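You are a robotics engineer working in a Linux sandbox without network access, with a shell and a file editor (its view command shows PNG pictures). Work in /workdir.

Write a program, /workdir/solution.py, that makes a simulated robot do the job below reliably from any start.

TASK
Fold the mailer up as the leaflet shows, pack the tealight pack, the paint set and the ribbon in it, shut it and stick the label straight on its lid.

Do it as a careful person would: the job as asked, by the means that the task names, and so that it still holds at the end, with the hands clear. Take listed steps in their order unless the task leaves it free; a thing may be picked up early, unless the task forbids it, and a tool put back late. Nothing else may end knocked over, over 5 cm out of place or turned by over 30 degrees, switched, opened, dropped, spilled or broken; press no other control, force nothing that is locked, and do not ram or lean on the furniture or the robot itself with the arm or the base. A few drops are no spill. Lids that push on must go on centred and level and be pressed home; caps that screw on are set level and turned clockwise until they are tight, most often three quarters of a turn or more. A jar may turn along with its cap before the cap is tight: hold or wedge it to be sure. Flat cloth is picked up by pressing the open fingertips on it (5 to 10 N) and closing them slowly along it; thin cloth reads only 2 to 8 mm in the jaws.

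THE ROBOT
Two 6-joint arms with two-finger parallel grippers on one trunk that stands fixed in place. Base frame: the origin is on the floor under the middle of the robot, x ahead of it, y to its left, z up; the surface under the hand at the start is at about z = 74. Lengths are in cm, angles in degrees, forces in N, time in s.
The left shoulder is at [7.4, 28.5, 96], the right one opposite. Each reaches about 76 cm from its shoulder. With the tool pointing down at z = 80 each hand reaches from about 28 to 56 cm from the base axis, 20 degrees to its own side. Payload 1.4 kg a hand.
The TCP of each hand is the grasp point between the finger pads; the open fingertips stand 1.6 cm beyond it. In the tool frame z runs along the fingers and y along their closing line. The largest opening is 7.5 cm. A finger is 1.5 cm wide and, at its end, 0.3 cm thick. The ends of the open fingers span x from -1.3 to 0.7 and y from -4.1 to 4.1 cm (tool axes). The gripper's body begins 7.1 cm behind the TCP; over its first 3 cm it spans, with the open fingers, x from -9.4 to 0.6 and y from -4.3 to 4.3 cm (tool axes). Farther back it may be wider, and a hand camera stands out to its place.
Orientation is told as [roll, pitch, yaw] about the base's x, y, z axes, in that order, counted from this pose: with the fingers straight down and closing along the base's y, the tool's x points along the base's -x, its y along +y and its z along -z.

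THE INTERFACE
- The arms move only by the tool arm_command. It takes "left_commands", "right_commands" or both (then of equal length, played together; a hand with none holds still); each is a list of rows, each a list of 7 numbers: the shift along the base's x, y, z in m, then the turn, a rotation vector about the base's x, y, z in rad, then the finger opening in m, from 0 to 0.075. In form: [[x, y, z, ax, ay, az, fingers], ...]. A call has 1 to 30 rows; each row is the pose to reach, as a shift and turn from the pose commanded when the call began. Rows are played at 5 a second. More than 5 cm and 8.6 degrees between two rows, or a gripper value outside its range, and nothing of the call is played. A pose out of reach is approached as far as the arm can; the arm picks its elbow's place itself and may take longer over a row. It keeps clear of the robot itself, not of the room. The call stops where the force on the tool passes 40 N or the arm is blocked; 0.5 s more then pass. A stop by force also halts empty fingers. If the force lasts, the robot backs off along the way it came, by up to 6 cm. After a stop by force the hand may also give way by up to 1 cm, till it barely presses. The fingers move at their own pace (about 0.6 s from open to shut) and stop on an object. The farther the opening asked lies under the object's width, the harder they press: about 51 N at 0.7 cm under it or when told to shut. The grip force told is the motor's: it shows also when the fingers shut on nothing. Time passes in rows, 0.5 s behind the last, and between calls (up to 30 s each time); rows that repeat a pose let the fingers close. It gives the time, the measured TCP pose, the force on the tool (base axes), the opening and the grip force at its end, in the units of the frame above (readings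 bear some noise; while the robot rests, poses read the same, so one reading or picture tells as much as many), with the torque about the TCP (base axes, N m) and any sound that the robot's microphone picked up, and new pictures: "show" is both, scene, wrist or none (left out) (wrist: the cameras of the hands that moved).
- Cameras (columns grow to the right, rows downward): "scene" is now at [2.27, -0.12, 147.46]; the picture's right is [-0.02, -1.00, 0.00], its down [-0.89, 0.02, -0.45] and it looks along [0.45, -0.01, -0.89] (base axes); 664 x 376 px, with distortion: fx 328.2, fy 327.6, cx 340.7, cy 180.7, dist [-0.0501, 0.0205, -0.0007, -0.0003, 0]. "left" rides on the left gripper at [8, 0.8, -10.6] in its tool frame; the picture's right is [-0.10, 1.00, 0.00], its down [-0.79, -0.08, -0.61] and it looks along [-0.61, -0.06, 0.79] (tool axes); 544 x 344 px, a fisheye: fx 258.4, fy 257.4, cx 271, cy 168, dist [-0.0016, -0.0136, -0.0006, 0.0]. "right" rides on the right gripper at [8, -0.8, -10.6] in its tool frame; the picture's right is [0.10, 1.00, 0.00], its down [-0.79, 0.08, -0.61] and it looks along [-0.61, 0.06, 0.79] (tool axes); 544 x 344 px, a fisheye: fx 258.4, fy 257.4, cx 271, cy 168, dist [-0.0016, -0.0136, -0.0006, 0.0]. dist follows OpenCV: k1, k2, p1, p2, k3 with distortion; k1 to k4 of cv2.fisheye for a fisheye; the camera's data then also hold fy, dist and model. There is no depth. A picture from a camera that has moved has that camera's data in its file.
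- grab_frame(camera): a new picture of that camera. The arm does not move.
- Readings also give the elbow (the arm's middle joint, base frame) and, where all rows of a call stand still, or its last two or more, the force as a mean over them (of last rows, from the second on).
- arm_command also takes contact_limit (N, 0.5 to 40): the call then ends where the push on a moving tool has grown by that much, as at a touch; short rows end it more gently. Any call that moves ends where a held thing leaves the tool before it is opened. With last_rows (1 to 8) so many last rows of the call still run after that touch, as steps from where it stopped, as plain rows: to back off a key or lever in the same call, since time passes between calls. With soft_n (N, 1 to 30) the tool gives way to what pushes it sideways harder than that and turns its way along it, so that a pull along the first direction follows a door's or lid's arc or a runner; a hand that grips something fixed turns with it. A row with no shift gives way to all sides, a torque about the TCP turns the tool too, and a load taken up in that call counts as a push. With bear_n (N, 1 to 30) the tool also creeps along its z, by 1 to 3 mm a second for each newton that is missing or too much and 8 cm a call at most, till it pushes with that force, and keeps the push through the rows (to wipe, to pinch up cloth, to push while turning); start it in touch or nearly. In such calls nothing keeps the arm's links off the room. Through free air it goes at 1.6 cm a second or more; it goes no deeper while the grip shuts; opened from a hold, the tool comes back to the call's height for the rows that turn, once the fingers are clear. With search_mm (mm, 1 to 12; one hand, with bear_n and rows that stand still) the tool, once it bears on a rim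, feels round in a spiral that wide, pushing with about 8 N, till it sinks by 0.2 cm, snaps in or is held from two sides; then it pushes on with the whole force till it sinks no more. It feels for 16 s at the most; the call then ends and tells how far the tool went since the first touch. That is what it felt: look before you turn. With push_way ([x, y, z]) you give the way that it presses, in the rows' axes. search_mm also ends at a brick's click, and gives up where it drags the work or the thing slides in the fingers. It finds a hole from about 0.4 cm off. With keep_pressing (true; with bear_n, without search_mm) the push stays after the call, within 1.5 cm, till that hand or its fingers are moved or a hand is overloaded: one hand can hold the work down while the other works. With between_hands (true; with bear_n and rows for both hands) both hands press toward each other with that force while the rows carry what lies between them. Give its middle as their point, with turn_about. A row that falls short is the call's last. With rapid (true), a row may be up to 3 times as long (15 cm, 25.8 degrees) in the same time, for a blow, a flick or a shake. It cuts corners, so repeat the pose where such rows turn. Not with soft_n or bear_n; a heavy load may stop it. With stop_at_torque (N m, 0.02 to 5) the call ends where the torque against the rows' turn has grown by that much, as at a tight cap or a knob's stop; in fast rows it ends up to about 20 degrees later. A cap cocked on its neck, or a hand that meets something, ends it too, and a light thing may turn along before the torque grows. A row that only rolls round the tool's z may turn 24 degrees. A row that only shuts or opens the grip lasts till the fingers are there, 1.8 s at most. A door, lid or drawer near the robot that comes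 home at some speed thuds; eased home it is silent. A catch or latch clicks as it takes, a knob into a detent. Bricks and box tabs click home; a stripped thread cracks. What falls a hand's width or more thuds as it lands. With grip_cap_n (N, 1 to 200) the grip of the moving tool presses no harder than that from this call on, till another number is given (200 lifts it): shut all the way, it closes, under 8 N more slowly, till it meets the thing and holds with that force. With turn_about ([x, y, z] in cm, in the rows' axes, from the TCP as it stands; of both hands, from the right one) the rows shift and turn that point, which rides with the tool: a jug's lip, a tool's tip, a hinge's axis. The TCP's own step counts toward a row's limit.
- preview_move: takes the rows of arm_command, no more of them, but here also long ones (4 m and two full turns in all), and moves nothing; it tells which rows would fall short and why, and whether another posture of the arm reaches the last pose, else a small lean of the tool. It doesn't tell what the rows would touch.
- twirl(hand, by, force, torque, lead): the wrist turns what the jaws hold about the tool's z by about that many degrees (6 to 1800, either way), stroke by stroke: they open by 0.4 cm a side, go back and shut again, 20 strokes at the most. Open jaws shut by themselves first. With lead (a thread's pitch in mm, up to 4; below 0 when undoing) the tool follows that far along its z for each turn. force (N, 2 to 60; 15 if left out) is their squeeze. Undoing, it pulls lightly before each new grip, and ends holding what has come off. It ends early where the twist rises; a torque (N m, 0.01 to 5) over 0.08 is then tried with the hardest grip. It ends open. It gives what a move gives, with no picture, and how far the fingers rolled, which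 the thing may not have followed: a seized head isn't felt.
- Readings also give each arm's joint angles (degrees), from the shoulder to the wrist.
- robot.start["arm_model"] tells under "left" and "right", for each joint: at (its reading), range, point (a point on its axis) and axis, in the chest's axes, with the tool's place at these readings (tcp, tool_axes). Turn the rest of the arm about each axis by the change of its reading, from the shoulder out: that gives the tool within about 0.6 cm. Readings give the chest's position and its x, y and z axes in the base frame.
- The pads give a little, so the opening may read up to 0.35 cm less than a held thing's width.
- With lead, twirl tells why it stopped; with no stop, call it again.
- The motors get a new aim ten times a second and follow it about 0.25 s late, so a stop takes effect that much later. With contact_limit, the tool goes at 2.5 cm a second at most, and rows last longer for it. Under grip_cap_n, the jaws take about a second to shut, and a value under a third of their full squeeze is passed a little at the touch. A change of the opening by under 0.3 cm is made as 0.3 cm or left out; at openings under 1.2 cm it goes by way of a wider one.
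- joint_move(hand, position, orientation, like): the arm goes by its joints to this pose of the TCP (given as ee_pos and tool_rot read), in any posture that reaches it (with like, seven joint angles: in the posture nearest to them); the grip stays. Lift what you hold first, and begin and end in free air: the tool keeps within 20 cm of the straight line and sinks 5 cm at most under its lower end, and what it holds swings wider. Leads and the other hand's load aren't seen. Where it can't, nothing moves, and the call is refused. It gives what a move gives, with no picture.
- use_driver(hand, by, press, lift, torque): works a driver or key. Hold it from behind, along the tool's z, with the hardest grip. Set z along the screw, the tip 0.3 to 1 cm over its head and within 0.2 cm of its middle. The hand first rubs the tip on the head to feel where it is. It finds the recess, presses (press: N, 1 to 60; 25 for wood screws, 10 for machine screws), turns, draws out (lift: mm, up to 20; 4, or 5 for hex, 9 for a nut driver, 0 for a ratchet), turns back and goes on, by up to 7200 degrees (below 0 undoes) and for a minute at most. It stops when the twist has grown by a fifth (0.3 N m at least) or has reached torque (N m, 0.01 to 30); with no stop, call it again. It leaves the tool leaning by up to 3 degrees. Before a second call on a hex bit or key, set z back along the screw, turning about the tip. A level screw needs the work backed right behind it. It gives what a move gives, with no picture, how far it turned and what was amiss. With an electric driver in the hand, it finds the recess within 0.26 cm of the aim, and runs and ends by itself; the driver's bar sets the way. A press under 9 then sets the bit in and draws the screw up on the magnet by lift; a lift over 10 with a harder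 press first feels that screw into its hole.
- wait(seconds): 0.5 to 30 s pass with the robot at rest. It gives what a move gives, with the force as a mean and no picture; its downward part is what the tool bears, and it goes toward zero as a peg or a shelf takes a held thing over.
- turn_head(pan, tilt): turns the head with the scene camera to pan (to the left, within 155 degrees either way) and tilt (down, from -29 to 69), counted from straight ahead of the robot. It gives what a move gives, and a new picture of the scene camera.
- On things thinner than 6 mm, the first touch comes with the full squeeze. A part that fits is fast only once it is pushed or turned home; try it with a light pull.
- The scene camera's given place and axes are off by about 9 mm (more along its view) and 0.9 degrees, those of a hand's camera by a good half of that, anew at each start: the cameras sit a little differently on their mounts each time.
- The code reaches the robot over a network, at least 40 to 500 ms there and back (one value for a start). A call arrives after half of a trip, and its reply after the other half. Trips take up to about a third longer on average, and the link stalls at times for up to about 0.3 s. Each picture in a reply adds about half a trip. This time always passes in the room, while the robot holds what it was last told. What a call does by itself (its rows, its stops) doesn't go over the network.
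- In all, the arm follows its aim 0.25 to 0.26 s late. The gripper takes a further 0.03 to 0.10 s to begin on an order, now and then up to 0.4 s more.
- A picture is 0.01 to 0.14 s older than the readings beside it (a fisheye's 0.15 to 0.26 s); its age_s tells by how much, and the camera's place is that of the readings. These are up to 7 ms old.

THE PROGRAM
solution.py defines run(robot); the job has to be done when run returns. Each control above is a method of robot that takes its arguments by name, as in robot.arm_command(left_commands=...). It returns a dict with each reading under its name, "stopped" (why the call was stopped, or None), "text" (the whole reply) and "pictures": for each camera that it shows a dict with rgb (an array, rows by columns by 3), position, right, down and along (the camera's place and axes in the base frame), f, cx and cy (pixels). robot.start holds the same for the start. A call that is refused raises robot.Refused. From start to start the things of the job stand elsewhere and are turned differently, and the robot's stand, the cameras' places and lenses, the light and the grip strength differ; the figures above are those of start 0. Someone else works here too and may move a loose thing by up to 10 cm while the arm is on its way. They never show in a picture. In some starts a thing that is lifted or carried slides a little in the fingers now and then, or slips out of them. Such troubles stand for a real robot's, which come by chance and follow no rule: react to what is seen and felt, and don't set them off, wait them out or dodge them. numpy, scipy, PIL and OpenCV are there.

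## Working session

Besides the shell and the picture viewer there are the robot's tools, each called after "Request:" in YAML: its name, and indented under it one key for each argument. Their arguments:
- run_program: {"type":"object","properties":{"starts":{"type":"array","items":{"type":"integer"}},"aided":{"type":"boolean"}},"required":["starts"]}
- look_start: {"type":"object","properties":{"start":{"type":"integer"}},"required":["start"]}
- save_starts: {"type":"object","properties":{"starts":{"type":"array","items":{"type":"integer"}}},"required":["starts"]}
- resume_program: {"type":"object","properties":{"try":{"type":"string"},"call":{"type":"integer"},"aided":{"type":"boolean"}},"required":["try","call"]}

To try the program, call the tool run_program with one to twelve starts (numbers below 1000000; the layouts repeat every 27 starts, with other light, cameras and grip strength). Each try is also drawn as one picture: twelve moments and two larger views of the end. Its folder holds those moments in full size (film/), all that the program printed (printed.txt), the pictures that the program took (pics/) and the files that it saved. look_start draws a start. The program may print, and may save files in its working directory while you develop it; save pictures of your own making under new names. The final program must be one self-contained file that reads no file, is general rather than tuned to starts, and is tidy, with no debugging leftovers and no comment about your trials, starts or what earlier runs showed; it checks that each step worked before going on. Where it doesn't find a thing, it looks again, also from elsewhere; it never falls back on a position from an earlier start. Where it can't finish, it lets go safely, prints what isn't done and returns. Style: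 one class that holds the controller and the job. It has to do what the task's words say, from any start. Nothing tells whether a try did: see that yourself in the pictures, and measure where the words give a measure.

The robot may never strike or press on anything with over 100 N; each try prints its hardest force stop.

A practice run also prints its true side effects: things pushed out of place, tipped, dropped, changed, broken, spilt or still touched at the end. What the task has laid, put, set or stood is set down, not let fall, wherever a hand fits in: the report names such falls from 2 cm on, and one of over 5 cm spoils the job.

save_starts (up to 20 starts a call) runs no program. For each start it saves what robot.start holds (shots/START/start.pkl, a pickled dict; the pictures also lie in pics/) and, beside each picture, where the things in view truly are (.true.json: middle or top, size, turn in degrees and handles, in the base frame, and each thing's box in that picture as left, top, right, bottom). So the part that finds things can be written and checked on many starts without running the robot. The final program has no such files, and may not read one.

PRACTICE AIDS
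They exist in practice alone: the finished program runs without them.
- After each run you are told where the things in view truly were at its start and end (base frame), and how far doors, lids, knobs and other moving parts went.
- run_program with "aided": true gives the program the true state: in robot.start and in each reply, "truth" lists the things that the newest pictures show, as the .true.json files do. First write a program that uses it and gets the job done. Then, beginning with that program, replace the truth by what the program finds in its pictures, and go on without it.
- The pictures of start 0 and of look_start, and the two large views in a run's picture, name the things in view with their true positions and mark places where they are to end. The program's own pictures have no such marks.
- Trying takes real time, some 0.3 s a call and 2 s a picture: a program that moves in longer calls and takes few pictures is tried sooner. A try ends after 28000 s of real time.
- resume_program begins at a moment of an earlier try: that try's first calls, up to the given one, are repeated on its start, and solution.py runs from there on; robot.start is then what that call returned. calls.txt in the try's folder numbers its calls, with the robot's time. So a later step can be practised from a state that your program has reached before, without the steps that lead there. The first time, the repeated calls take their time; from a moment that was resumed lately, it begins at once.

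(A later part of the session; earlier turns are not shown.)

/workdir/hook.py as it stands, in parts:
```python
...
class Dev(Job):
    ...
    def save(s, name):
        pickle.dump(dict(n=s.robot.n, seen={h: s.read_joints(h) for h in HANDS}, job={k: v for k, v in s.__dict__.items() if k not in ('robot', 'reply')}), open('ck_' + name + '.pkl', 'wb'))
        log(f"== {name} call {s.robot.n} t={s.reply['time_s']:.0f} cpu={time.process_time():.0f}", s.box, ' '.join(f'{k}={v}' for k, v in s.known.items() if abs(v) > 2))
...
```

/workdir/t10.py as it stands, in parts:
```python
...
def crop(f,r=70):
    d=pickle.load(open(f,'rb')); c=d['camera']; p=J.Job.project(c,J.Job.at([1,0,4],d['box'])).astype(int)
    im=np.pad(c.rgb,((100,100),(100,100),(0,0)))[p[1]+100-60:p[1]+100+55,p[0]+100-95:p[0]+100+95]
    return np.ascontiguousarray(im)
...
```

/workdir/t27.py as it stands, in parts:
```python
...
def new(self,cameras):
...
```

Request:
run_program:
  starts: [231,232,233,234,236,237,238,240,245,247]

```text
start 231: the program ran to its end; ended at 839 s after 769 calls; force stops 0; side effects: none; picture: runs/148_start231/film.png
truly, at the start (base frame, cm): mailer middle [45.8, -2.8, 74.1], turned -69.0 degrees; tealight pack middle [57.5, -34.1, 75.9], turned 160.0 degrees; mailer inside top [46.2, -2.7, 74.3], turned -69.0 degrees; paint set middle [54.0, -42.4, 75.9], turned 153.0 degrees; ribbon middle [50.6, -50.8, 75.8], turned 157.0 degrees; label middle [54.5, 36.0, 81.5], turned -90.0 degrees; mailer left front ear middle [33.4, 5.2, 74.1], turned to -0.0 degrees (shut 90.0, open 0.0); mailer left outer wall middle [41.1, 9.3, 74.1], turned to -0.0 degrees (shut 90.0, open 0.0); mailer front wall middle [37.7, -6.0, 74.1], turned to 0.0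 degrees (shut 90.0, open 0.0); mailer left wall top middle [39.8, 12.5, 74.1], turned to 0.0 degrees (shut 90.0, open 0.0); mailer left inner wall middle [38.5, 15.7, 74.1], turned to 0.0 degrees (shut 90.0, open 0.0); mailer left back ear middle [49.5, 11.5, 74.1], turned to 0.0 degrees (shut 90.0, open 0.0); mailer right front ear middle [42.2, -17.2, 74.1], turned to -0.0 degrees (shut 90.0, open 0.0); mailer back wall middle [54.0, 0.4, 74.1], turned to -0.0 degrees (shut 90.0, open 0.0); mailer right outer wall middle [50.6, -14.9, 74.1], turned to -0.0 degrees (shut 90.0, open 0.0); project board middle [54.0, -42.4, 74.4], turned 157.0 degrees
truly, at the end (base frame, cm): label middle [41.5, -0.2, 80.5], turned -87.0 degrees; project board middle [54.0, -42.4, 74.4], turned 157.0 degrees; label feeder middle [59.5, 36.0, 77.7], turned -90.0 degrees; mailer right wall top middle [41.4, -9.6, 80.5], turned to 89.7 degrees (shut 90.0, open 0.0); mailer left wall top middle [40.9, 9.4, 80.5], turned to 90.4 degrees (shut 90.0, open 0.0); mailer right outer wall middle [41.4, -9.9, 77.3], turned to 89.6 degrees (shut 90.0, open 0.0); mailer left outer wall middle [40.9, 9.7, 77.3], turned to 89.6 degrees (shut 90.0, open 0.0); mailer right inner wall middle [41.4, -9.2, 77.4], turned to 89.6 degrees (shut 90.0, open 0.0); mailer left inner wall middle [40.9, 9.0, 77.3], turned to 89.0 degrees (shut 90.0, open 0.0)
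truly, parts that move: mailer left front ear turns from 90 (shut) to 0 (open) degrees: -0 at the start, -0.7 to 168.2 on the way, 89.5 at the end; mailer left outer wall turns from 90 (shut) to 0 (open) degrees: -0 at the start, -0 to 90.3 on the way, 89.6 at the end; mailer front wall turns from 90 (shut) to 0 (open) degrees: 0 at the start, 0 to 116.2 on the way, 89.2 at the end; mailer left wall top turns from 90 (shut) to 0 (open) degrees: 0 at the start, 0 to 97.9 on the way, 90.4 at the end; mailer left inner wall turns from 90 (shut) to 0 (open) degrees: 0 at the start, 0 to 109.8 on the way, 89 at the end; mailer left back ear turns from 90 (shut) to 0 (open) degrees: 0 at the start, -37.2 to 171.8 on the way, 89.5 at the end; mailer right front ear turns from 90 (shut) to 0 (open) degrees: -0 at the start, -0 to 170.2 on the way, 89.5 at the end; mailer back wall turns from 90 (shut) to 0 (open) degrees: -0 at the start, -0.2 to 161.3 on the way, 91.2 at the end
The mailer is folded, packed, shut and labelled.

start 232: the program ran to its end; ended at 1089 s after 873 calls; force stops 0; side effects: none; picture: runs/148_start232/film.png
truly, at the start (base frame, cm): mailer middle [33.9, -1.7, 74.1], turned -78.0 degrees; tealight pack middle [29.7, -47.9, 75.9], turned -9.0 degrees; mailer inside top [34.3, -1.7, 74.3], turned -78.0 degrees; paint set middle [31.5, -39.1, 75.9], turned -16.0 degrees; ribbon middle [33.3, -30.3, 75.8], turned -12.0 degrees; label middle [39.2, 37.9, 81.5], turned -86.0 degrees; mailer front wall middle [25.3, -3.5, 74.1], turned to 0.0 degrees (shut 90.0, open 0.0); project board middle [31.5, -39.1, 74.4], turned -12.0 degrees; mailer left front ear middle [23.0, 8.2, 74.1], turned to -0.0 degrees (shut 90.0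, open 0.0); mailer left outer wall middle [31.3, 11.0, 74.1], turned to -0.0 degrees (shut 90.0, open 0.0); mailer right inner wall middle [38.0, -21.2, 74.1], turned to 0.0 degrees (shut 90.0, open 0.0); mailer left wall top middle [30.6, 14.4, 74.1], turned to 0.0 degrees (shut 90.0, open 0.0); mailer right front ear middle [27.9, -15.3, 74.1], turned to -0.0 degrees (shut 90.0, open 0.0); mailer back wall middle [42.6, 0.0, 74.1], turned to -0.0 degrees (shut 90.0, open 0.0); mailer right wall top middle [37.3, -17.9, 74.1], turned to 0.0 degrees (shut 90.0, open 0.0); mailer right outer wall middle [36.6, -14.5, 74.1], turned to -0.0 degrees (shut 90.0, open 0.0)
truly, at the end (base frame, cm): mailer middle [38.6, -3.2, 74.1], turned -92.0 degrees; label middle [38.2, -3.2, 80.4], turned -94.0 degrees; project board middle [31.5, -39.1, 74.4], turned -12.0 degrees; label feeder middle [44.2, 38.2, 77.7], turned -86.0 degrees; mailer right wall top middle [38.2, -12.8, 80.5], turned to 88.8 degrees (shut 90.0, open 0.0); mailer right outer wall middle [38.2, -13.1, 77.3], turned to 89.6 degrees (shut 90.0, open 0.0); yellow t-shirt middle [56.7, -57.9, 77.4], its own corners (two of the hem, then the upper outer ends) [[66.4, -54.7, 74.3], [57.1, -54.4, 74.1], [49.8, -50.7, 74.4], [60.1, -67.5, 74.1]], the middle of its top edge [47.2, -62.0, 75.1], 23% lying open; mailer right inner wall middle [38.2, -12.4, 77.4], turned to 90.6 degrees (shut 90.0, open 0.0); mailer left wall top middle [38.9, 6.3, 80.4], turned to 90.6 degrees (shut 90.0, open 0.0); mailer left outer wall middle [38.9, 6.6, 77.3], turned to 89.6 degrees (shut 90.0, open 0.0); mailer left inner wall middle [38.9, 5.9, 77.3], turned to 88.7 degrees (shut 90.0, open 0.0); mailer lid middle [38.6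, -3.2, 80.2], turned to 91.3 degrees (shut 90.0, open 0.0); mailer front wall middle [32.9, -3.0, 77.3], turned to 89.3 degrees (shut 90.0, open 0.0)
truly, parts that move: mailer front wall turns from 90 (shut) to 0 (open) degrees: 0 at the start, 0 to 115 on the way, 89.3 at the end; mailer left front ear turns from 90 (shut) to 0 (open) degrees: -0 at the start, -0.6 to 171.6 on the way, 89.5 at the end; mailer left outer wall turns from 90 (shut) to 0 (open) degrees: -0 at the start, -0 to 90.4 on the way, 89.6 at the end; mailer right inner wall turns from 90 (shut) to 0 (open) degrees: 0 at the start, 0 to 111 on the way, 90.6 at the end; mailer left wall top turns from 90 (shut) to 0 (open) degrees: 0 at the start, 0 to 98.4 on the way, 90.6 at the end; mailer right front ear turns from 90 (shut) to 0 (open) degrees: -0 at the start, -0 to 169 on the way, 89.5 at the end; mailer back wall turns from 90 (shut) to 0 (open) degrees: -0 at the start, -0.6 to 162 on the way, 91.1 at the end; mailer right wall top turns from 90 (shut) to 0 (open) degrees: 0 at the start, 0 to 90.3 on the way, 88.8 at the end
The mailer is folded, packed, shut and labelled.

start 233: the program ran to its end; ended at 973 s after 835 calls; force stops 0; side effects: none; picture: runs/148_start233/film.png
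truly, at the start (base frame, cm): mailer middle [44.5, -2.9, 74.1], turned -84.0 degrees; tealight pack middle [48.4, -34.4, 75.9], turned -59.0 degrees; mailer inside top [44.9, -2.8, 74.3], turned -84.0 degrees; paint set middle [56.3, -30.2, 75.9], turned -66.0 degrees; ribbon middle [64.2, -25.9, 75.8], turned -62.0 degrees; label middle [54.5, 41.0, 81.5], turned -90.0 degrees; mailer left front ear middle [34.5, 8.1, 74.1], turned to -0.0 degrees (shut 90.0, open 0.0); mailer left outer wall middle [43.0, 10.0, 74.1], turned to -0.0 degrees (shut 90.0, open 0.0); mailer left wall top middle [42.7, 13.5, 74.1], turned to 0.0 degrees (shut 90.0, open 0.0); mailer left inner wall middle [42.3, 16.9, 74.1], turned to 0.0 degrees (shut 90.0, open 0.0); mailer front wall middle [35.7, -3.8, 74.1], turned to 0.0 degrees (shut 90.0, open 0.0); mailer left back ear middle [51.8, 10.0, 74.1], turned to 0.0 degrees (shut 90.0, open 0.0); mailer back wall middle [53.2, -1.9, 74.1], turned to -0.0 degrees (shut 90.0, open 0.0); mailer right front ear middle [37.2, -15.8, 74.1], turned to -0.0 degrees (shut 90.0, open 0.0); mailer left lid wing middle [60.6, 10.0, 74.1], turned to 0.0 degrees (shut 90.0, open 0.0); mailer right outer wall middle [45.9, -15.8, 74.1], turned to -0.0 degrees (shut 90.0, open 0.0)
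truly, at the end (base frame, cm): label middle [40.7, -0.4, 80.4], turned -91.0 degrees; label feeder middle [59.5, 41.0, 77.7], turned -90.0 degrees; project board middle [56.4, -30.3, 74.4], turned -62.0 degrees; mailer right wall top middle [40.3, -10.1, 80.5], turned to 89.8 degrees (shut 90.0, open 0.0); mailer right outer wall middle [40.3, -10.4, 77.3], turned to 89.6 degrees (shut 90.0, open 0.0); mailer left wall top middle [40.6, 9.0, 80.4], turned to 90.6 degrees (shut 90.0, open 0.0); mailer right inner wall middle [40.3, -9.7, 77.4], turned to 89.6 degrees (shut 90.0, open 0.0); mailer left outer wall middle [40.6, 9.3, 77.3], turned to 89.6 degrees (shut 90.0, open 0.0); mailer left inner wall middle [40.6, 8.6, 77.3], turned to 88.7 degrees (shut 90.0, open 0.0)
truly, parts that move: mailer left front ear turns from 90 (shut) to 0 (open) degrees: -0 at the start, -0.7 to 170.9 on the way, 89.5 at the end; mailer left outer wall turns from 90 (shut) to 0 (open) degrees: -0 at the start, -0 to 90.3 on the way, 89.6 at the end; mailer left wall top turns from 90 (shut) to 0 (open) degrees: 0 at the start, 0 to 98.1 on the way, 90.6 at the end; mailer left inner wall turns from 90 (shut) to 0 (open) degrees: 0 at the start, 0 to 106.2 on the way, 88.7 at the end; mailer front wall turns from 90 (shut) to 0 (open) degrees: 0 at the start, 0 to 115.6 on the way, 89.2 at the end; mailer left back ear turns from 90 (shut) to 0 (open) degrees: 0 at the start, -37.7 to 170 on the way, 89.5 at the end; mailer back wall turns from 90 (shut) to 0 (open) degrees: -0 at the start, -0.2 to 161.4 on the way, 91.1 at the end; mailer right front ear turns from 90 (shut) to 0 (open) degrees: -0 at the start, -0 to 171.1 on the way, 89.5 at the end
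The mailer is folded, packed, shut and labelled.

start 234: the program ran to its end; ended at 1072 s after 845 calls; force stops 0; side effects: none; picture: runs/148_start234/film.png
truly, at the start (base frame, cm): mailer middle [32.9, 9.2, 74.1], turned -99.0 degrees; tealight pack middle [52.1, -23.0, 75.9], turned 163.0 degrees; mailer inside top [33.3, 9.1, 74.3], turned -99.0 degrees; paint set middle [49.1, -31.5, 75.9], turned 156.0 degrees; ribbon middle [46.1, -39.9, 75.8], turned 160.0 degrees; label middle [44.5, 46.0, 81.5], turned -90.0 degrees; mailer front wall middle [24.3, 10.6, 74.1], turned to -0.0 degrees (shut 90.0, open 0.0); mailer left outer wall middle [35.1, 22.0, 74.1], turned to -0.0 degrees (shut 90.0, open 0.0); mailer left front ear middle [26.4, 22.4, 74.1], turned to -0.0 degrees (shut 90.0, open 0.0); mailer back wall middle [41.6, 7.7, 74.1], turned to -0.0 degrees (shut 90.0, open 0.0); mailer left wall top middle [35.7, 25.4, 74.1], turned to 0.0 degrees (shut 90.0, open 0.0); mailer left back ear middle [43.5, 19.6, 74.1], turned to 0.0 degrees (shut 90.0, open 0.0); mailer right front ear middle [22.4, -1.2, 74.1], turned to -0.0 degrees (shut 90.0, open 0.0); mailer left inner wall middle [36.2, 28.8, 74.1], turned to 0.0 degrees (shut 90.0, open 0.0); mailer right outer wall middle [30.8, -3.6, 74.1], turned to -0.0 degrees (shut 90.0, open 0.0); mailer right back ear middle [39.5, -4.1, 74.1], turned to 0.0 degrees (shut 90.0, open 0.0)
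truly, at the end (base frame, cm): label middle [39.2, -1.7, 80.4], turned -87.0 degrees; label feeder middle [49.5, 46.0, 77.7], turned -90.0 degrees; project board middle [49.1, -31.5, 74.4], turned 160.0 degrees; mailer right wall top middle [39.3, -11.1, 80.5], turned to 88.4 degrees (shut 90.0, open 0.0); mailer right outer wall middle [39.3, -11.4, 77.3], turned to 89.6 degrees (shut 90.0, open 0.0); yellow t-shirt middle [61.7, -47.9, 77.4], its own corners (two of the hem, then the upper outer ends) [[71.4, -44.7, 74.3], [62.1, -44.4, 74.1], [54.8, -40.7, 74.4], [65.1, -57.5, 74.1]], the middle of its top edge [52.2, -52.0, 75.1], 23% lying open; mailer right inner wall middle [39.3, -10.7, 77.4], turned to 91.0 degrees (shut 90.0, open 0.0); mailer left wall top middle [38.5, 8.0, 80.5], turned to 90.3 degrees (shut 90.0, open 0.0); mailer left outer wall middle [38.4, 8.3, 77.3], turned to 89.6 degrees (shut 90.0, open 0.0); mailer left inner wall middle [38.5, 7.6, 77.3], turned to 89.1 degrees (shut 90.0, open 0.0); mailer lid middle [38.9, -1.6, 80.2], turned to 91.2 degrees (shut 90.0, open 0.0)
truly, parts that move: mailer front wall turns from 90 (shut) to 0 (open) degrees: -0 at the start, -0 to 114.7 on the way, 89.2 at the end; mailer left outer wall turns from 90 (shut) to 0 (open) degrees: -0 at the start, -0 to 90.4 on the way, 89.6 at the end; mailer left front ear turns from 90 (shut) to 0 (open) degrees: -0 at the start, -0.5 to 168.6 on the way, 89.5 at the end; mailer back wall turns from 90 (shut) to 0 (open) degrees: -0 at the start, -0.1 to 161.9 on the way, 91.2 at the end; mailer left wall top turns from 90 (shut) to 0 (open) degrees: 0 at the start, 0 to 97.9 on the way, 90.3 at the end; mailer left back ear turns from 90 (shut) to 0 (open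) degrees: 0 at the start, -40 to 171.8 on the way, 89.5 at the end; mailer right front ear turns from 90 (shut) to 0 (open) degrees: -0 at the start, -0 to 169.8 on the way, 89.5 at the end; mailer left inner wall turns from 90 (shut) to 0 (open) degrees: 0 at the start, 0 to 104 on the way, 89.1 at the end
The mailer is folded, packed, shut and labelled.

start 236: the program ran to its end; ended at 910 s after 834 calls; force stops 0; side effects: none; picture: runs/148_start236/film.png
truly, at the start (base frame, cm): mailer middle [42.3, -8.4, 74.1], turned -112.0 degrees; tealight pack middle [59.2, -42.9, 75.9], turned 106.0 degrees; mailer inside top [42.7, -8.6, 74.3], turned -112.0 degrees; paint set middle [50.4, -45.0, 75.9], turned 99.0 degrees; ribbon middle [41.7, -47.1, 75.8], turned 103.0 degrees; label middle [49.5, 31.0, 81.5], turned -90.0 degrees; mailer front wall middle [34.2, -5.0, 74.1], turned to 0.0 degrees (shut 90.0, open 0.0); mailer left front ear middle [38.9, 6.0, 74.1], turned to -0.0 degrees (shut 90.0, open 0.0); mailer right front ear middle [29.7, -16.2, 74.1], turned to -0.0 degrees (shut 90.0, open 0.0); mailer left outer wall middle [47.3, 3.6, 74.1], turned to -0.0 degrees (shut 90.0, open 0.0); mailer left wall top middle [48.6, 6.8, 74.1], turned to 0.0 degrees (shut 90.0, open 0.0); mailer right outer wall middle [37.3, -20.4, 74.1], turned to -0.0 degrees (shut 90.0, open 0.0); mailer left inner wall middle [49.9, 10.0, 74.1], turned to 0.0 degrees (shut 90.0, open 0.0); mailer right wall top middle [36.0, -23.6, 74.1], turned to 0.0 degrees (shut 90.0, open 0.0); mailer back wall middle [50.5, -11.8, 74.1], turned to -0.0 degrees (shut 90.0, open 0.0); mailer left back ear middle [54.9, -0.6, 74.1], turned to 0.0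 degrees (shut 90.0, open 0.0)
truly, at the end (base frame, cm): mailer middle [38.5, -3.3, 74.1], turned -89.0 degrees; label middle [38.5, -3.3, 80.4], turned -89.0 degrees; project board middle [50.4, -45.0, 74.4], turned 103.0 degrees; label feeder middle [54.5, 31.0, 77.7], turned -90.0 degrees; mailer right wall top middle [38.6, -12.9, 80.4], turned to 90.6 degrees (shut 90.0, open 0.0); mailer right outer wall middle [38.6, -13.2, 77.3], turned to 89.6 degrees (shut 90.0, open 0.0); mailer right inner wall middle [38.6, -12.5, 77.3], turned to 88.8 degrees (shut 90.0, open 0.0); mailer right lid wing middle [38.7, -11.9, 77.9], turned to 93.1 degrees (shut 90.0, open 0.0); mailer left wall top middle [38.5, 6.2, 80.4], turned to 90.8 degrees (shut 90.0, open 0.0); mailer left outer wall middle [38.4, 6.5, 77.3], turned to 89.6 degrees (shut 90.0, open 0.0); mailer left inner wall middle [38.5, 5.8, 77.3], turned to 88.5 degrees (shut 90.0, open 0.0); mailer lid middle [38.6, -3.3, 80.2], turned to 91.2 degrees (shut 90.0, open 0.0); mailer left lid wing middle [38.5, 5.3, 77.9], turned to 92.0 degrees (shut 90.0, open 0.0); mailer front wall middle [32.9, -3.4, 77.3], turned to 89.2 degrees (shut 90.0, open 0.0)
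truly, parts that move: mailer front wall turns from 90 (shut) to 0 (open) degrees: 0 at the start, 0 to 115.1 on the way, 89.2 at the end; mailer left front ear turns from 90 (shut) to 0 (open) degrees: -0 at the start, -1 to 172 on the way, 89.5 at the end; mailer right front ear turns from 90 (shut) to 0 (open) degrees: -0 at the start, -0 to 170.6 on the way, 89.5 at the end; mailer left outer wall turns from 90 (shut) to 0 (open) degrees: -0 at the start, -0 to 90.4 on the way, 89.6 at the end; mailer left wall top turns from 90 (shut) to 0 (open) degrees: 0 at the start, 0 to 97.8 on the way, 90.8 at the end; mailer right outer wall turns from 90 (shut) to 0 (open) degrees: -0 at the start, -0 to 90.4 on the way, 89.6 at the end; mailer left inner wall turns from 90 (shut) to 0 (open) degrees: 0 at the start, 0 to 111.4 on the way, 88.5 at the end; mailer right wall top turns from 90 (shut) to 0 (open) degrees: 0 at the start, 0 to 97.9 on the way, 90.6 at the end
The mailer is folded, packed, shut and labelled.

start 237: the program ran to its end; ended at 1208 s after 861 calls; force stops 0; side effects: none; picture: runs/148_start237/film.png
truly, at the start (base frame, cm): mailer middle [42.9, 12.0, 74.1], turned -108.0 degrees; tealight pack middle [48.7, -39.5, 75.9], turned -9.0 degrees; mailer inside top [43.3, 11.9, 74.3], turned -108.0 degrees; paint set middle [50.5, -30.6, 75.9], turned -16.0 degrees; ribbon middle [52.3, -21.8, 75.8], turned -12.0 degrees; label middle [49.5, 46.0, 81.5], turned -90.0 degrees; mailer left front ear middle [38.4, 26.1, 74.1], turned to -0.0 degrees (shut 90.0, open 0.0); label feeder middle [54.5, 46.0, 77.7], turned -90.0 degrees; mailer left inner wall middle [49.1, 30.9, 74.1], turned to 0.0 degrees (shut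 90.0, open 0.0); project board middle [50.5, -30.6, 74.4], turned -12.0 degrees; mailer left wall top middle [48.0, 27.7, 74.1], turned to 0.0 degrees (shut 90.0, open 0.0); mailer left outer wall middle [46.9, 24.3, 74.1], turned to -0.0 degrees (shut 90.0, open 0.0); mailer front wall middle [34.6, 14.7, 74.1], turned to 0.0 degrees (shut 90.0, open 0.0); yellow t-shirt middle [66.7, -47.9, 77.4], its own corners (two of the hem, then the upper outer ends) [[76.4, -44.7, 74.3], [67.1, -44.4, 74.1], [59.8, -40.7, 74.4], [70.1, -57.5, 74.1]], the middle of its top edge [57.2, -52.0, 75.1], 23% lying open
truly, at the end (base frame, cm): label middle [37.1, -1.1, 80.4], turned -91.0 degrees; label feeder middle [54.5, 46.0, 77.7], turned -90.0 degrees; project board middle [50.5, -30.6, 74.4], turned -12.0 degrees; mailer right wall top middle [36.9, -10.6, 80.5], turned to 87.9 degrees (shut 90.0, open 0.0); mailer right outer wall middle [36.9, -11.0, 77.3], turned to 89.6 degrees (shut 90.0, open 0.0); mailer left wall top middle [37.1, 8.4, 80.4], turned to 91.4 degrees (shut 90.0, open 0.0); mailer right inner wall middle [36.9, -10.2, 77.4], turned to 91.4 degrees (shut 90.0, open 0.0); mailer left outer wall middle [37.1, 8.8, 77.3], turned to 89.6 degrees (shut 90.0, open 0.0); mailer left inner wall middle [37.1, 8.0, 77.3], turned to 87.9 degrees (shut 90.0, open 0.0); yellow t-shirt middle [66.7, -47.9, 77.4], its own corners (two of the hem, then the upper outer ends) [[76.4, -44.7, 74.3], [67.1, -44.4, 74.1], [59.8, -40.7, 74.4], [70.1, -57.5, 74.1]], the middle of its top edge [57.2, -52.0, 75.1], 23% lying open
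truly, parts that move: mailer left front ear turns from 90 (shut) to 0 (open) degrees: -0 at the start, -0.5 to 170 on the way, 89.5 at the end; mailer left inner wall turns from 90 (shut) to 0 (open) degrees: 0 at the start, 0 to 110.9 on the way, 87.9 at the end; mailer left wall top turns from 90 (shut) to 0 (open) degrees: 0 at the start, 0 to 98 on the way, 91.4 at the end; mailer left outer wall turns from 90 (shut) to 0 (open) degrees: -0 at the start, -0 to 90.4 on the way, 89.6 at the end; mailer front wall turns from 90 (shut) to 0 (open) degrees: 0 at the start, 0 to 115.2 on the way, 89.3 at the end; mailer left back ear turns from 90 (shut) to 0 (open) degrees: 0 at the start, -41.8 to 169.4 on the way, 89.5 at the end; mailer right inner wall turns from 90 (shut) to 0 (open) degrees: 0 at the start, 0 to 110.5 on the way, 91.4 at the end; mailer back wall turns from 90 (shut) to 0 (open) degrees: -0 at the start, -0.2 to 162 on the way, 91.1 at the end
The mailer is folded, packed, shut and labelled.

start 238: the program ran to its end; ended at 1094 s after 912 calls; force stops 0; side effects: none; picture: runs/148_start238/film.png
truly, at the start (base frame, cm): mailer middle [35.7, -5.8, 74.1], turned -96.0 degrees; tealight pack middle [65.2, -32.5, 75.9], turned 87.0 degrees; mailer inside top [36.1, -5.8, 74.3], turned -96.0 degrees; paint set middle [56.2, -31.5, 75.9], turned 80.0 degrees; ribbon middle [47.3, -30.5, 75.8], turned 84.0 degrees; label middle [44.5, 36.0, 81.5], turned -90.0 degrees; mailer left front ear middle [28.2, 7.0, 74.1], turned to -0.0 degrees (shut 90.0, open 0.0); mailer left outer wall middle [37.0, 7.2, 74.1], turned to -0.0 degrees (shut 90.0, open 0.0); mailer front wall middle [27.0, -4.9, 74.1], turned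 to 0.0 degrees (shut 90.0, open 0.0); mailer left wall top middle [37.3, 10.7, 74.1], turned to 0.0 degrees (shut 90.0, open 0.0); mailer left inner wall middle [37.6, 14.1, 74.1], turned to 0.0 degrees (shut 90.0, open 0.0); mailer left back ear middle [45.5, 5.3, 74.1], turned to 0.0 degrees (shut 90.0, open 0.0); mailer back wall middle [44.5, -6.6, 74.1], turned to -0.0 degrees (shut 90.0, open 0.0); mailer right front ear middle [25.9, -16.9, 74.1], turned to -0.0 degrees (shut 90.0, open 0.0); mailer right outer wall middle [34.5, -18.7, 74.1], turned to -0.0 degrees (shut 90.0, open 0.0); mailer right inner wall middle [33.8, -25.6, 74.1], turned to 0.0 degrees (shut 90.0, open 0.0)
truly, at the end (base frame, cm): mailer middle [39.1, -0.9, 74.1], turned -88.0 degrees; mailer inside top [39.5, -0.9, 74.3], turned -88.0 degrees; label middle [38.8, -1.2, 80.4], turned -88.0 degrees; label feeder middle [49.5, 36.0, 77.7], turned -90.0 degrees; project board middle [56.3, -31.6, 74.4], turned 84.0 degrees; mailer right wall top middle [39.5, -10.4, 80.5], turned to 89.6 degrees (shut 90.0, open 0.0); mailer right outer wall middle [39.5, -10.8, 77.3], turned to 89.6 degrees (shut 90.0, open 0.0); mailer right inner wall middle [39.5, -10.0, 77.4], turned to 89.8 degrees (shut 90.0, open 0.0); mailer left wall top middle [38.7, 8.6, 80.5], turned to 90.3 degrees (shut 90.0, open 0.0); mailer left outer wall middle [38.7, 8.9, 77.3], turned to 89.6 degrees (shut 90.0, open 0.0); yellow t-shirt middle [61.7, -57.9, 77.4], its own corners (two of the hem, then the upper outer ends) [[71.4, -54.7, 74.3], [62.1, -54.4, 74.1], [54.8, -50.7, 74.4], [65.1, -67.5, 74.1]], the middle of its top edge [52.2, -62.0, 75.1], 23% lying open; mailer left inner wall middle [38.7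, 8.2, 77.3], turned to 89.0 degrees (shut 90.0, open 0.0)
truly, parts that move: mailer left front ear turns from 90 (shut) to 0 (open) degrees: -0 at the start, -0.6 to 170 on the way, 89.5 at the end; mailer left outer wall turns from 90 (shut) to 0 (open) degrees: -0 at the start, -0 to 90.4 on the way, 89.6 at the end; mailer front wall turns from 90 (shut) to 0 (open) degrees: 0 at the start, 0 to 115.1 on the way, 89.2 at the end; mailer left wall top turns from 90 (shut) to 0 (open) degrees: 0 at the start, 0 to 97.9 on the way, 90.3 at the end; mailer left inner wall turns from 90 (shut) to 0 (open) degrees: 0 at the start, 0 to 108 on the way, 89 at the end; mailer left back ear turns from 90 (shut) to 0 (open) degrees: 0 at the start, -42.6 to 172 on the way, 89.5 at the end; mailer back wall turns from 90 (shut) to 0 (open) degrees: -0 at the start, -0.3 to 162.3 on the way, 91.1 at the end; mailer right front ear turns from 90 (shut) to 0 (open) degrees: -0 at the start, -0 to 169.4 on the way, 89.5 at the end
The mailer is folded, packed, shut and labelled.

start 240: the program ran to its end; ended at 868 s after 855 calls; force stops 0; side effects: none; picture: runs/148_start240/film.png
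truly, at the start (base frame, cm): mailer middle [36.1, 16.5, 74.1], turned -82.0 degrees; tealight pack middle [39.1, -14.9, 75.9], turned -171.0 degrees; mailer inside top [36.5, 16.6, 74.3], turned -82.0 degrees; paint set middle [40.1, -23.8, 75.9], turned -178.0 degrees; ribbon middle [41.1, -32.8, 75.8], turned -174.0 degrees; label middle [44.5, 46.0, 81.5], turned -90.0 degrees; mailer front wall middle [27.4, 15.3, 74.1], turned to 0.0 degrees (shut 90.0, open 0.0); mailer back wall middle [44.9, 17.7, 74.1], turned to -0.0 degrees (shut 90.0, open 0.0); mailer left outer wall middle [34.3, 29.4, 74.1], turned to -0.0 degrees (shut 90.0, open 0.0); mailer left front ear middle [25.9, 27.1, 74.1], turned to -0.0 degrees (shut 90.0, open 0.0); mailer left back ear middle [43.0, 29.6, 74.1], turned to 0.0 degrees (shut 90.0, open 0.0); mailer left wall top middle [33.8, 32.8, 74.1], turned to 0.0 degrees (shut 90.0, open 0.0); mailer right outer wall middle [38.0, 3.6, 74.1], turned to -0.0 degrees (shut 90.0, open 0.0); mailer right front ear middle [29.2, 3.4, 74.1], turned to -0.0 degrees (shut 90.0, open 0.0); mailer right back ear middle [46.4, 5.9, 74.1], turned to 0.0 degrees (shut 90.0, open 0.0); mailer right inner wall middle [38.9, -3.2, 74.1], turned to 0.0 degrees (shut 90.0, open 0.0)
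truly, at the end (base frame, cm): mailer middle [41.7, 1.9, 74.1], turned -89.0 degrees; label middle [41.7, 1.9, 80.4], turned -89.0 degrees; label feeder middle [49.5, 46.0, 77.7], turned -90.0 degrees; project board middle [40.1, -23.8, 74.4], turned -174.0 degrees; mailer left wall top middle [41.5, 11.4, 80.4], turned to 90.7 degrees (shut 90.0, open 0.0); yellow t-shirt middle [61.7, -47.9, 77.4], its own corners (two of the hem, then the upper outer ends) [[71.4, -44.7, 74.3], [62.1, -44.4, 74.1], [54.8, -40.7, 74.4], [65.1, -57.5, 74.1]], the middle of its top edge [52.2, -52.0, 75.1], 23% lying open; mailer left outer wall middle [41.5, 11.7, 77.3], turned to 89.6 degrees (shut 90.0, open 0.0); mailer left inner wall middle [41.5, 11.0, 77.3], turned to 88.7 degrees (shut 90.0, open 0.0); mailer right wall top middle [41.9, -7.6, 80.5], turned to 89.4 degrees (shut 90.0, open 0.0); mailer right outer wall middle [41.9, -8.0, 77.3], turned to 89.6 degrees (shut 90.0, open 0.0); mailer right inner wall middle [41.9, -7.2, 77.4], turned to 90.0 degrees (shut 90.0, open 0.0)
truly, parts that move: mailer front wall turns from 90 (shut) to 0 (open) degrees: 0 at the start, 0 to 115.9 on the way, 89.2 at the end; mailer back wall turns from 90 (shut) to 0 (open) degrees: -0 at the start, -0.3 to 149.3 on the way, 91.2 at the end; mailer left outer wall turns from 90 (shut) to 0 (open) degrees: -0 at the start, -0 to 90.4 on the way, 89.6 at the end; mailer left front ear turns from 90 (shut) to 0 (open) degrees: -0 at the start, -0.9 to 170.9 on the way, 89.5 at the end; mailer left back ear turns from 90 (shut) to 0 (open) degrees: 0 at the start, -13.7 to 171.9 on the way, 89.5 at the end; mailer left wall top turns from 90 (shut) to 0 (open) degrees: 0 at the start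, 0 to 98.2 on the way, 90.7 at the end; mailer right outer wall turns from 90 (shut) to 0 (open) degrees: -0 at the start, -0 to 90.3 on the way, 89.6 at the end; mailer right front ear turns from 90 (shut) to 0 (open) degrees: -0 at the start, -0 to 171.5 on the way, 89.5 at the end
The mailer is folded, packed, shut and labelled.

start 245: the program ran to its end; ended at 943 s after 945 calls; force stops 0; side effects: none; picture: runs/148_start245/film.png
truly, at the start (base frame, cm): mailer middle [42.1, -15.1, 74.1], turned -64.0 degrees; tealight pack middle [37.3, -41.8, 75.9], turned -108.0 degrees; mailer inside top [42.4, -14.9, 74.3], turned -64.0 degrees; paint set middle [45.7, -44.9, 75.9], turned -115.0 degrees; ribbon middle [54.1, -48.1, 75.8], turned -111.0 degrees; label middle [49.5, 26.0, 81.5], turned -90.0 degrees; mailer left front ear middle [29.0, -8.1, 74.1], turned to -0.0 degrees (shut 90.0, open 0.0); mailer left inner wall middle [33.3, 2.8, 74.1], turned to 0.0 degrees (shut 90.0, open 0.0); mailer left wall top middle [34.8, -0.3, 74.1], turned to 0.0 degrees (shut 90.0, open 0.0); mailer left outer wall middle [36.4, -3.4, 74.1], turned to -0.0 degrees (shut 90.0, open 0.0); mailer left back ear middle [44.6, -0.5, 74.1], turned to 0.0 degrees (shut 90.0, open 0.0); mailer front wall middle [34.2, -19.0, 74.1], turned to 0.0 degrees (shut 90.0, open 0.0); mailer right front ear middle [39.6, -29.7, 74.1], turned to -0.0 degrees (shut 90.0, open 0.0); project board middle [45.7, -44.9, 74.4], turned -111.0 degrees; mailer back wall middle [50.0, -11.2, 74.1], turned to -0.0 degrees (shut 90.0, open 0.0); mailer left lid wing middle [52.9, 2.5, 74.1], turned to 0.0 degrees (shut 90.0, open 0.0)
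truly, at the end (base frame, cm): mailer middle [41.9, -6.7, 74.1], turned -91.0 degrees; label middle [42.3, -6.7, 80.5], turned -93.0 degrees; project board middle [45.7, -44.9, 74.4], turned -111.0 degrees; mailer right wall top middle [41.7, -16.2, 80.5], turned to 88.9 degrees (shut 90.0, open 0.0); label feeder middle [54.5, 26.0, 77.7], turned -90.0 degrees; mailer right outer wall middle [41.7, -16.6, 77.3], turned to 89.6 degrees (shut 90.0, open 0.0); mailer right inner wall middle [41.7, -15.8, 77.4], turned to 90.5 degrees (shut 90.0, open 0.0); mailer lid middle [41.9, -6.7, 80.2], turned to 91.2 degrees (shut 90.0, open 0.0); mailer front wall middle [36.2, -6.6, 77.3], turned to 89.2 degrees (shut 90.0, open 0.0); mailer left wall top middle [42.0, 2.8, 80.4], turned to 91.7 degrees (shut 90.0, open 0.0); mailer back wall middle [47.4, -6.8, 77.3], turned to 91.2 degrees (shut 90.0, open 0.0); mailer left outer wall middle [42.0, 3.1, 77.3], turned to 89.6 degrees (shut 90.0, open 0.0)
truly, parts that move: mailer left front ear turns from 90 (shut) to 0 (open) degrees: -0 at the start, -0.6 to 170.4 on the way, 89.5 at the end; mailer left inner wall turns from 90 (shut) to 0 (open) degrees: 0 at the start, 0 to 106.6 on the way, 87.6 at the end; mailer left wall top turns from 90 (shut) to 0 (open) degrees: 0 at the start, 0 to 97.9 on the way, 91.7 at the end; mailer left outer wall turns from 90 (shut) to 0 (open) degrees: -0 at the start, -0 to 90.1 on the way, 89.6 at the end; mailer left back ear turns from 90 (shut) to 0 (open) degrees: 0 at the start, -40.5 to 171.8 on the way, 89.5 at the end; mailer front wall turns from 90 (shut) to 0 (open) degrees: 0 at the start, 0 to 117.9 on the way, 89.2 at the end; mailer right front ear turns from 90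 (shut) to 0 (open) degrees: -0 at the start, -0 to 170.5 on the way, 89.5 at the end; mailer back wall turns from 90 (shut) to 0 (open) degrees: -0 at the start, -0.2 to 162.1 on the way, 91.2 at the end
The mailer is folded, packed, shut and labelled.

start 247: the program ran to its end; ended at 852 s after 864 calls; force stops 0; side effects: none; picture: runs/148_start247/film.png
truly, at the start (base frame, cm): mailer middle [34.2, 2.3, 74.1], turned -89.0 degrees; tealight pack middle [30.3, -36.1, 75.9], turned -77.0 degrees; mailer inside top [34.6, 2.3, 74.3], turned -89.0 degrees; paint set middle [39.2, -34.6, 75.9], turned -84.0 degrees; ribbon middle [48.1, -33.1, 75.8], turned -80.0 degrees; label middle [39.5, 36.0, 81.5], turned -90.0 degrees; mailer front wall middle [25.5, 2.2, 74.1], turned to 0.0 degrees (shut 90.0, open 0.0); mailer left front ear middle [25.5, 14.2, 74.1], turned to -0.0 degrees (shut 90.0, open 0.0); mailer right front ear middle [25.7, -9.8, 74.1], turned to -0.0 degrees (shut 90.0, open 0.0); mailer left outer wall middle [34.1, 15.3, 74.1], turned to -0.0 degrees (shut 90.0, open 0.0); mailer right outer wall middle [34.4, -10.7, 74.1], turned to -0.0 degrees (shut 90.0, open 0.0); mailer right inner wall middle [34.4, -17.6, 74.1], turned to 0.0 degrees (shut 90.0, open 0.0); mailer back wall middle [43.1, 2.4, 74.1], turned to -0.0 degrees (shut 90.0, open 0.0); mailer right wall top middle [34.4, -14.2, 74.1], turned to 0.0 degrees (shut 90.0, open 0.0); mailer left wall top middle [34.1, 18.8, 74.1], turned to 0.0 degrees (shut 90.0, open 0.0); mailer left back ear middle [42.8, 14.4, 74.1], turned to 0.0 degrees (shut 90.0, open 0.0)
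truly, at the end (base frame, cm): mailer middle [39.4, -6.3, 74.1], turned -92.0 degrees; label middle [39.8, -6.6, 80.4], turned -93.0 degrees; label feeder middle [44.5, 36.0, 77.7], turned -90.0 degrees; project board middle [39.2, -34.6, 74.4], turned -80.0 degrees; mailer right wall top middle [39.0, -15.8, 80.4], turned to 90.5 degrees (shut 90.0, open 0.0); mailer right outer wall middle [39.0, -16.1, 77.3], turned to 89.6 degrees (shut 90.0, open 0.0); mailer right inner wall middle [39.1, -15.4, 77.3], turned to 88.9 degrees (shut 90.0, open 0.0); mailer right lid wing middle [39.2, -14.9, 77.9], turned to 92.3 degrees (shut 90.0, open 0.0); yellow t-shirt middle [56.7, -57.9, 77.4], its own corners (two of the hem, then the upper outer ends) [[66.4, -54.7, 74.3], [57.1, -54.4, 74.1], [49.8, -50.7, 74.4], [60.1, -67.5, 74.1]], the middle of its top edge [47.2, -62.0, 75.1], 23% lying open; mailer lid middle [39.4, -6.3, 80.2], turned to 91.3 degrees (shut 90.0, open 0.0); mailer front wall middle [33.7, -6.1, 77.3], turned to 89.3 degrees (shut 90.0, open 0.0); mailer left wall top middle [39.7, 3.2, 80.4], turned to 90.9 degrees (shut 90.0, open 0.0); mailer left outer wall middle [39.7, 3.6, 77.3], turned to 89.6 degrees (shut 90.0, open 0.0)
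truly, parts that move: mailer front wall turns from 90 (shut) to 0 (open) degrees: 0 at the start, 0 to 115.8 on the way, 89.3 at the end; mailer left front ear turns from 90 (shut) to 0 (open) degrees: -0 at the start, -0.7 to 169 on the way, 89.5 at the end; mailer right front ear turns from 90 (shut) to 0 (open) degrees: -0 at the start, -0 to 168.5 on the way, 89.5 at the end; mailer left outer wall turns from 90 (shut) to 0 (open) degrees: -0 at the start, -0 to 90 on the way, 89.6 at the end; mailer right outer wall turns from 90 (shut) to 0 (open) degrees: -0 at the start, -1.2 to 90.4 on the way, 89.6 at the end; mailer right inner wall turns from 90 (shut) to 0 (open) degrees: 0 at the start, 0 to 110.9 on the way, 88.9 at the end; mailer back wall turns from 90 (shut) to 0 (open) degrees: -0 at the start, -0.2 to 162.2 on the way, 91.1 at the end; mailer right wall top turns from 90 (shut) to 0 (open) degrees: 0 at the start, 0 to 98.3 on the way, 90.5 at the end
The mailer is folded, packed, shut and labelled.
```

```bash
cd /workdir; cmp solution.py runs/148_start231/solution.py && echo same; grep -c "^class " solution.py; grep -n "open(\|pickle\|truth\|print(" solution.py; timeout 40 python - <<'E'
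import glob
from PIL import Image, ImageDraw
num=lambda p:int(p.split('/')[-1].split('_')[0])
W=Image.new('RGB',(1800,1200))
for i,d in enumerate(sorted(glob.glob('runs/148_start*'))):
    L=sorted(glob.glob(d+'/pics/*_left.png'),key=num); S=sorted(glob.glob(d+'/pics/*_scene.png'),key=num)
    packed=[p for p in S if num(p)<num(L[-4])][-1]
    for k,(p,box) in enumerate([(packed,(250,120,440,255)),(L[-3],(90,50,330,220)),(S[-1],(250,120,440,255))]):
        im=Image.open(p).convert('RGB').crop(box).resize((300,213),Image.LANCZOS); ImageDraw.Draw(im).text((2,2),d[-3:],fill='blue')
        W.paste(im,(900*(i%2)+300*k,215*(i//2)))
W.crop((0,0,1800,1075)).save('view/a.png')
E
```

```text
same
1
1896:                print(f"Trying to {what}: {trouble}.")
1906:            print("Not done: " + "; ".join(what for what, _, _ in steps) + ".")
1908:            print("The mailer is folded, packed, shut and labelled.")
```

View /workdir/view/a.png

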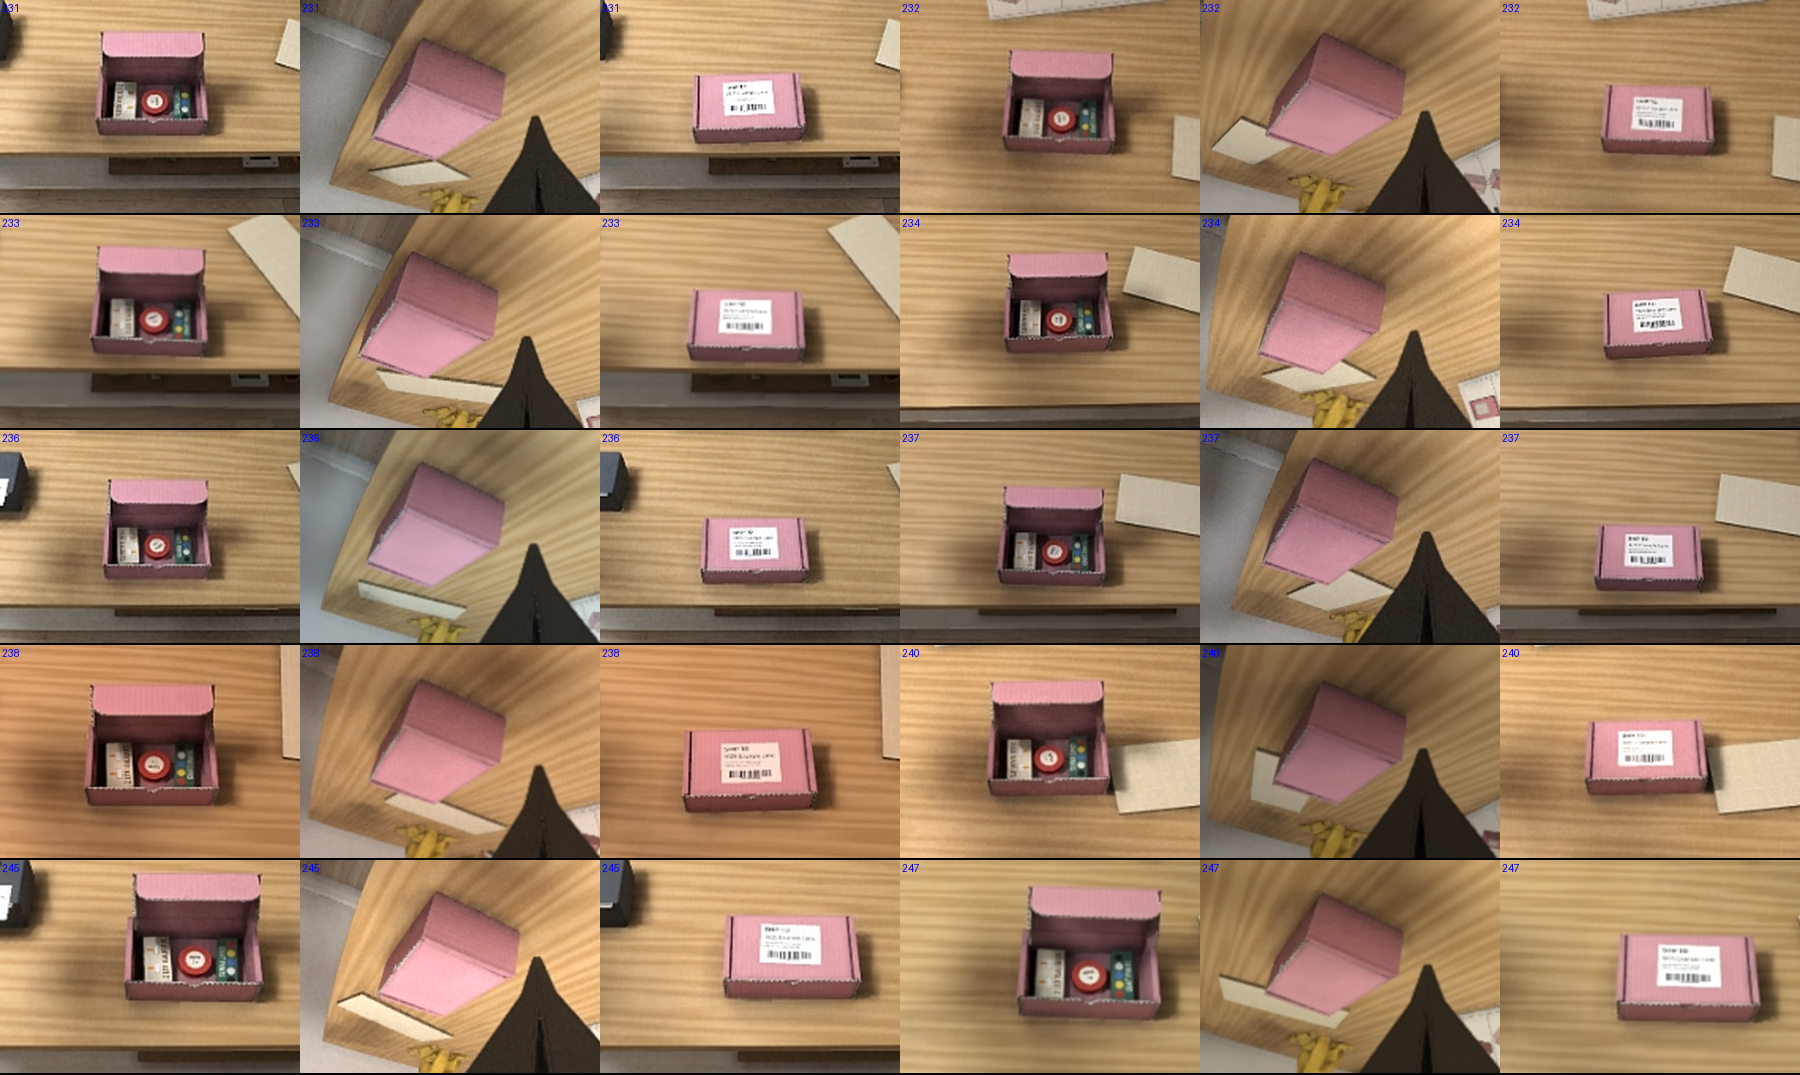

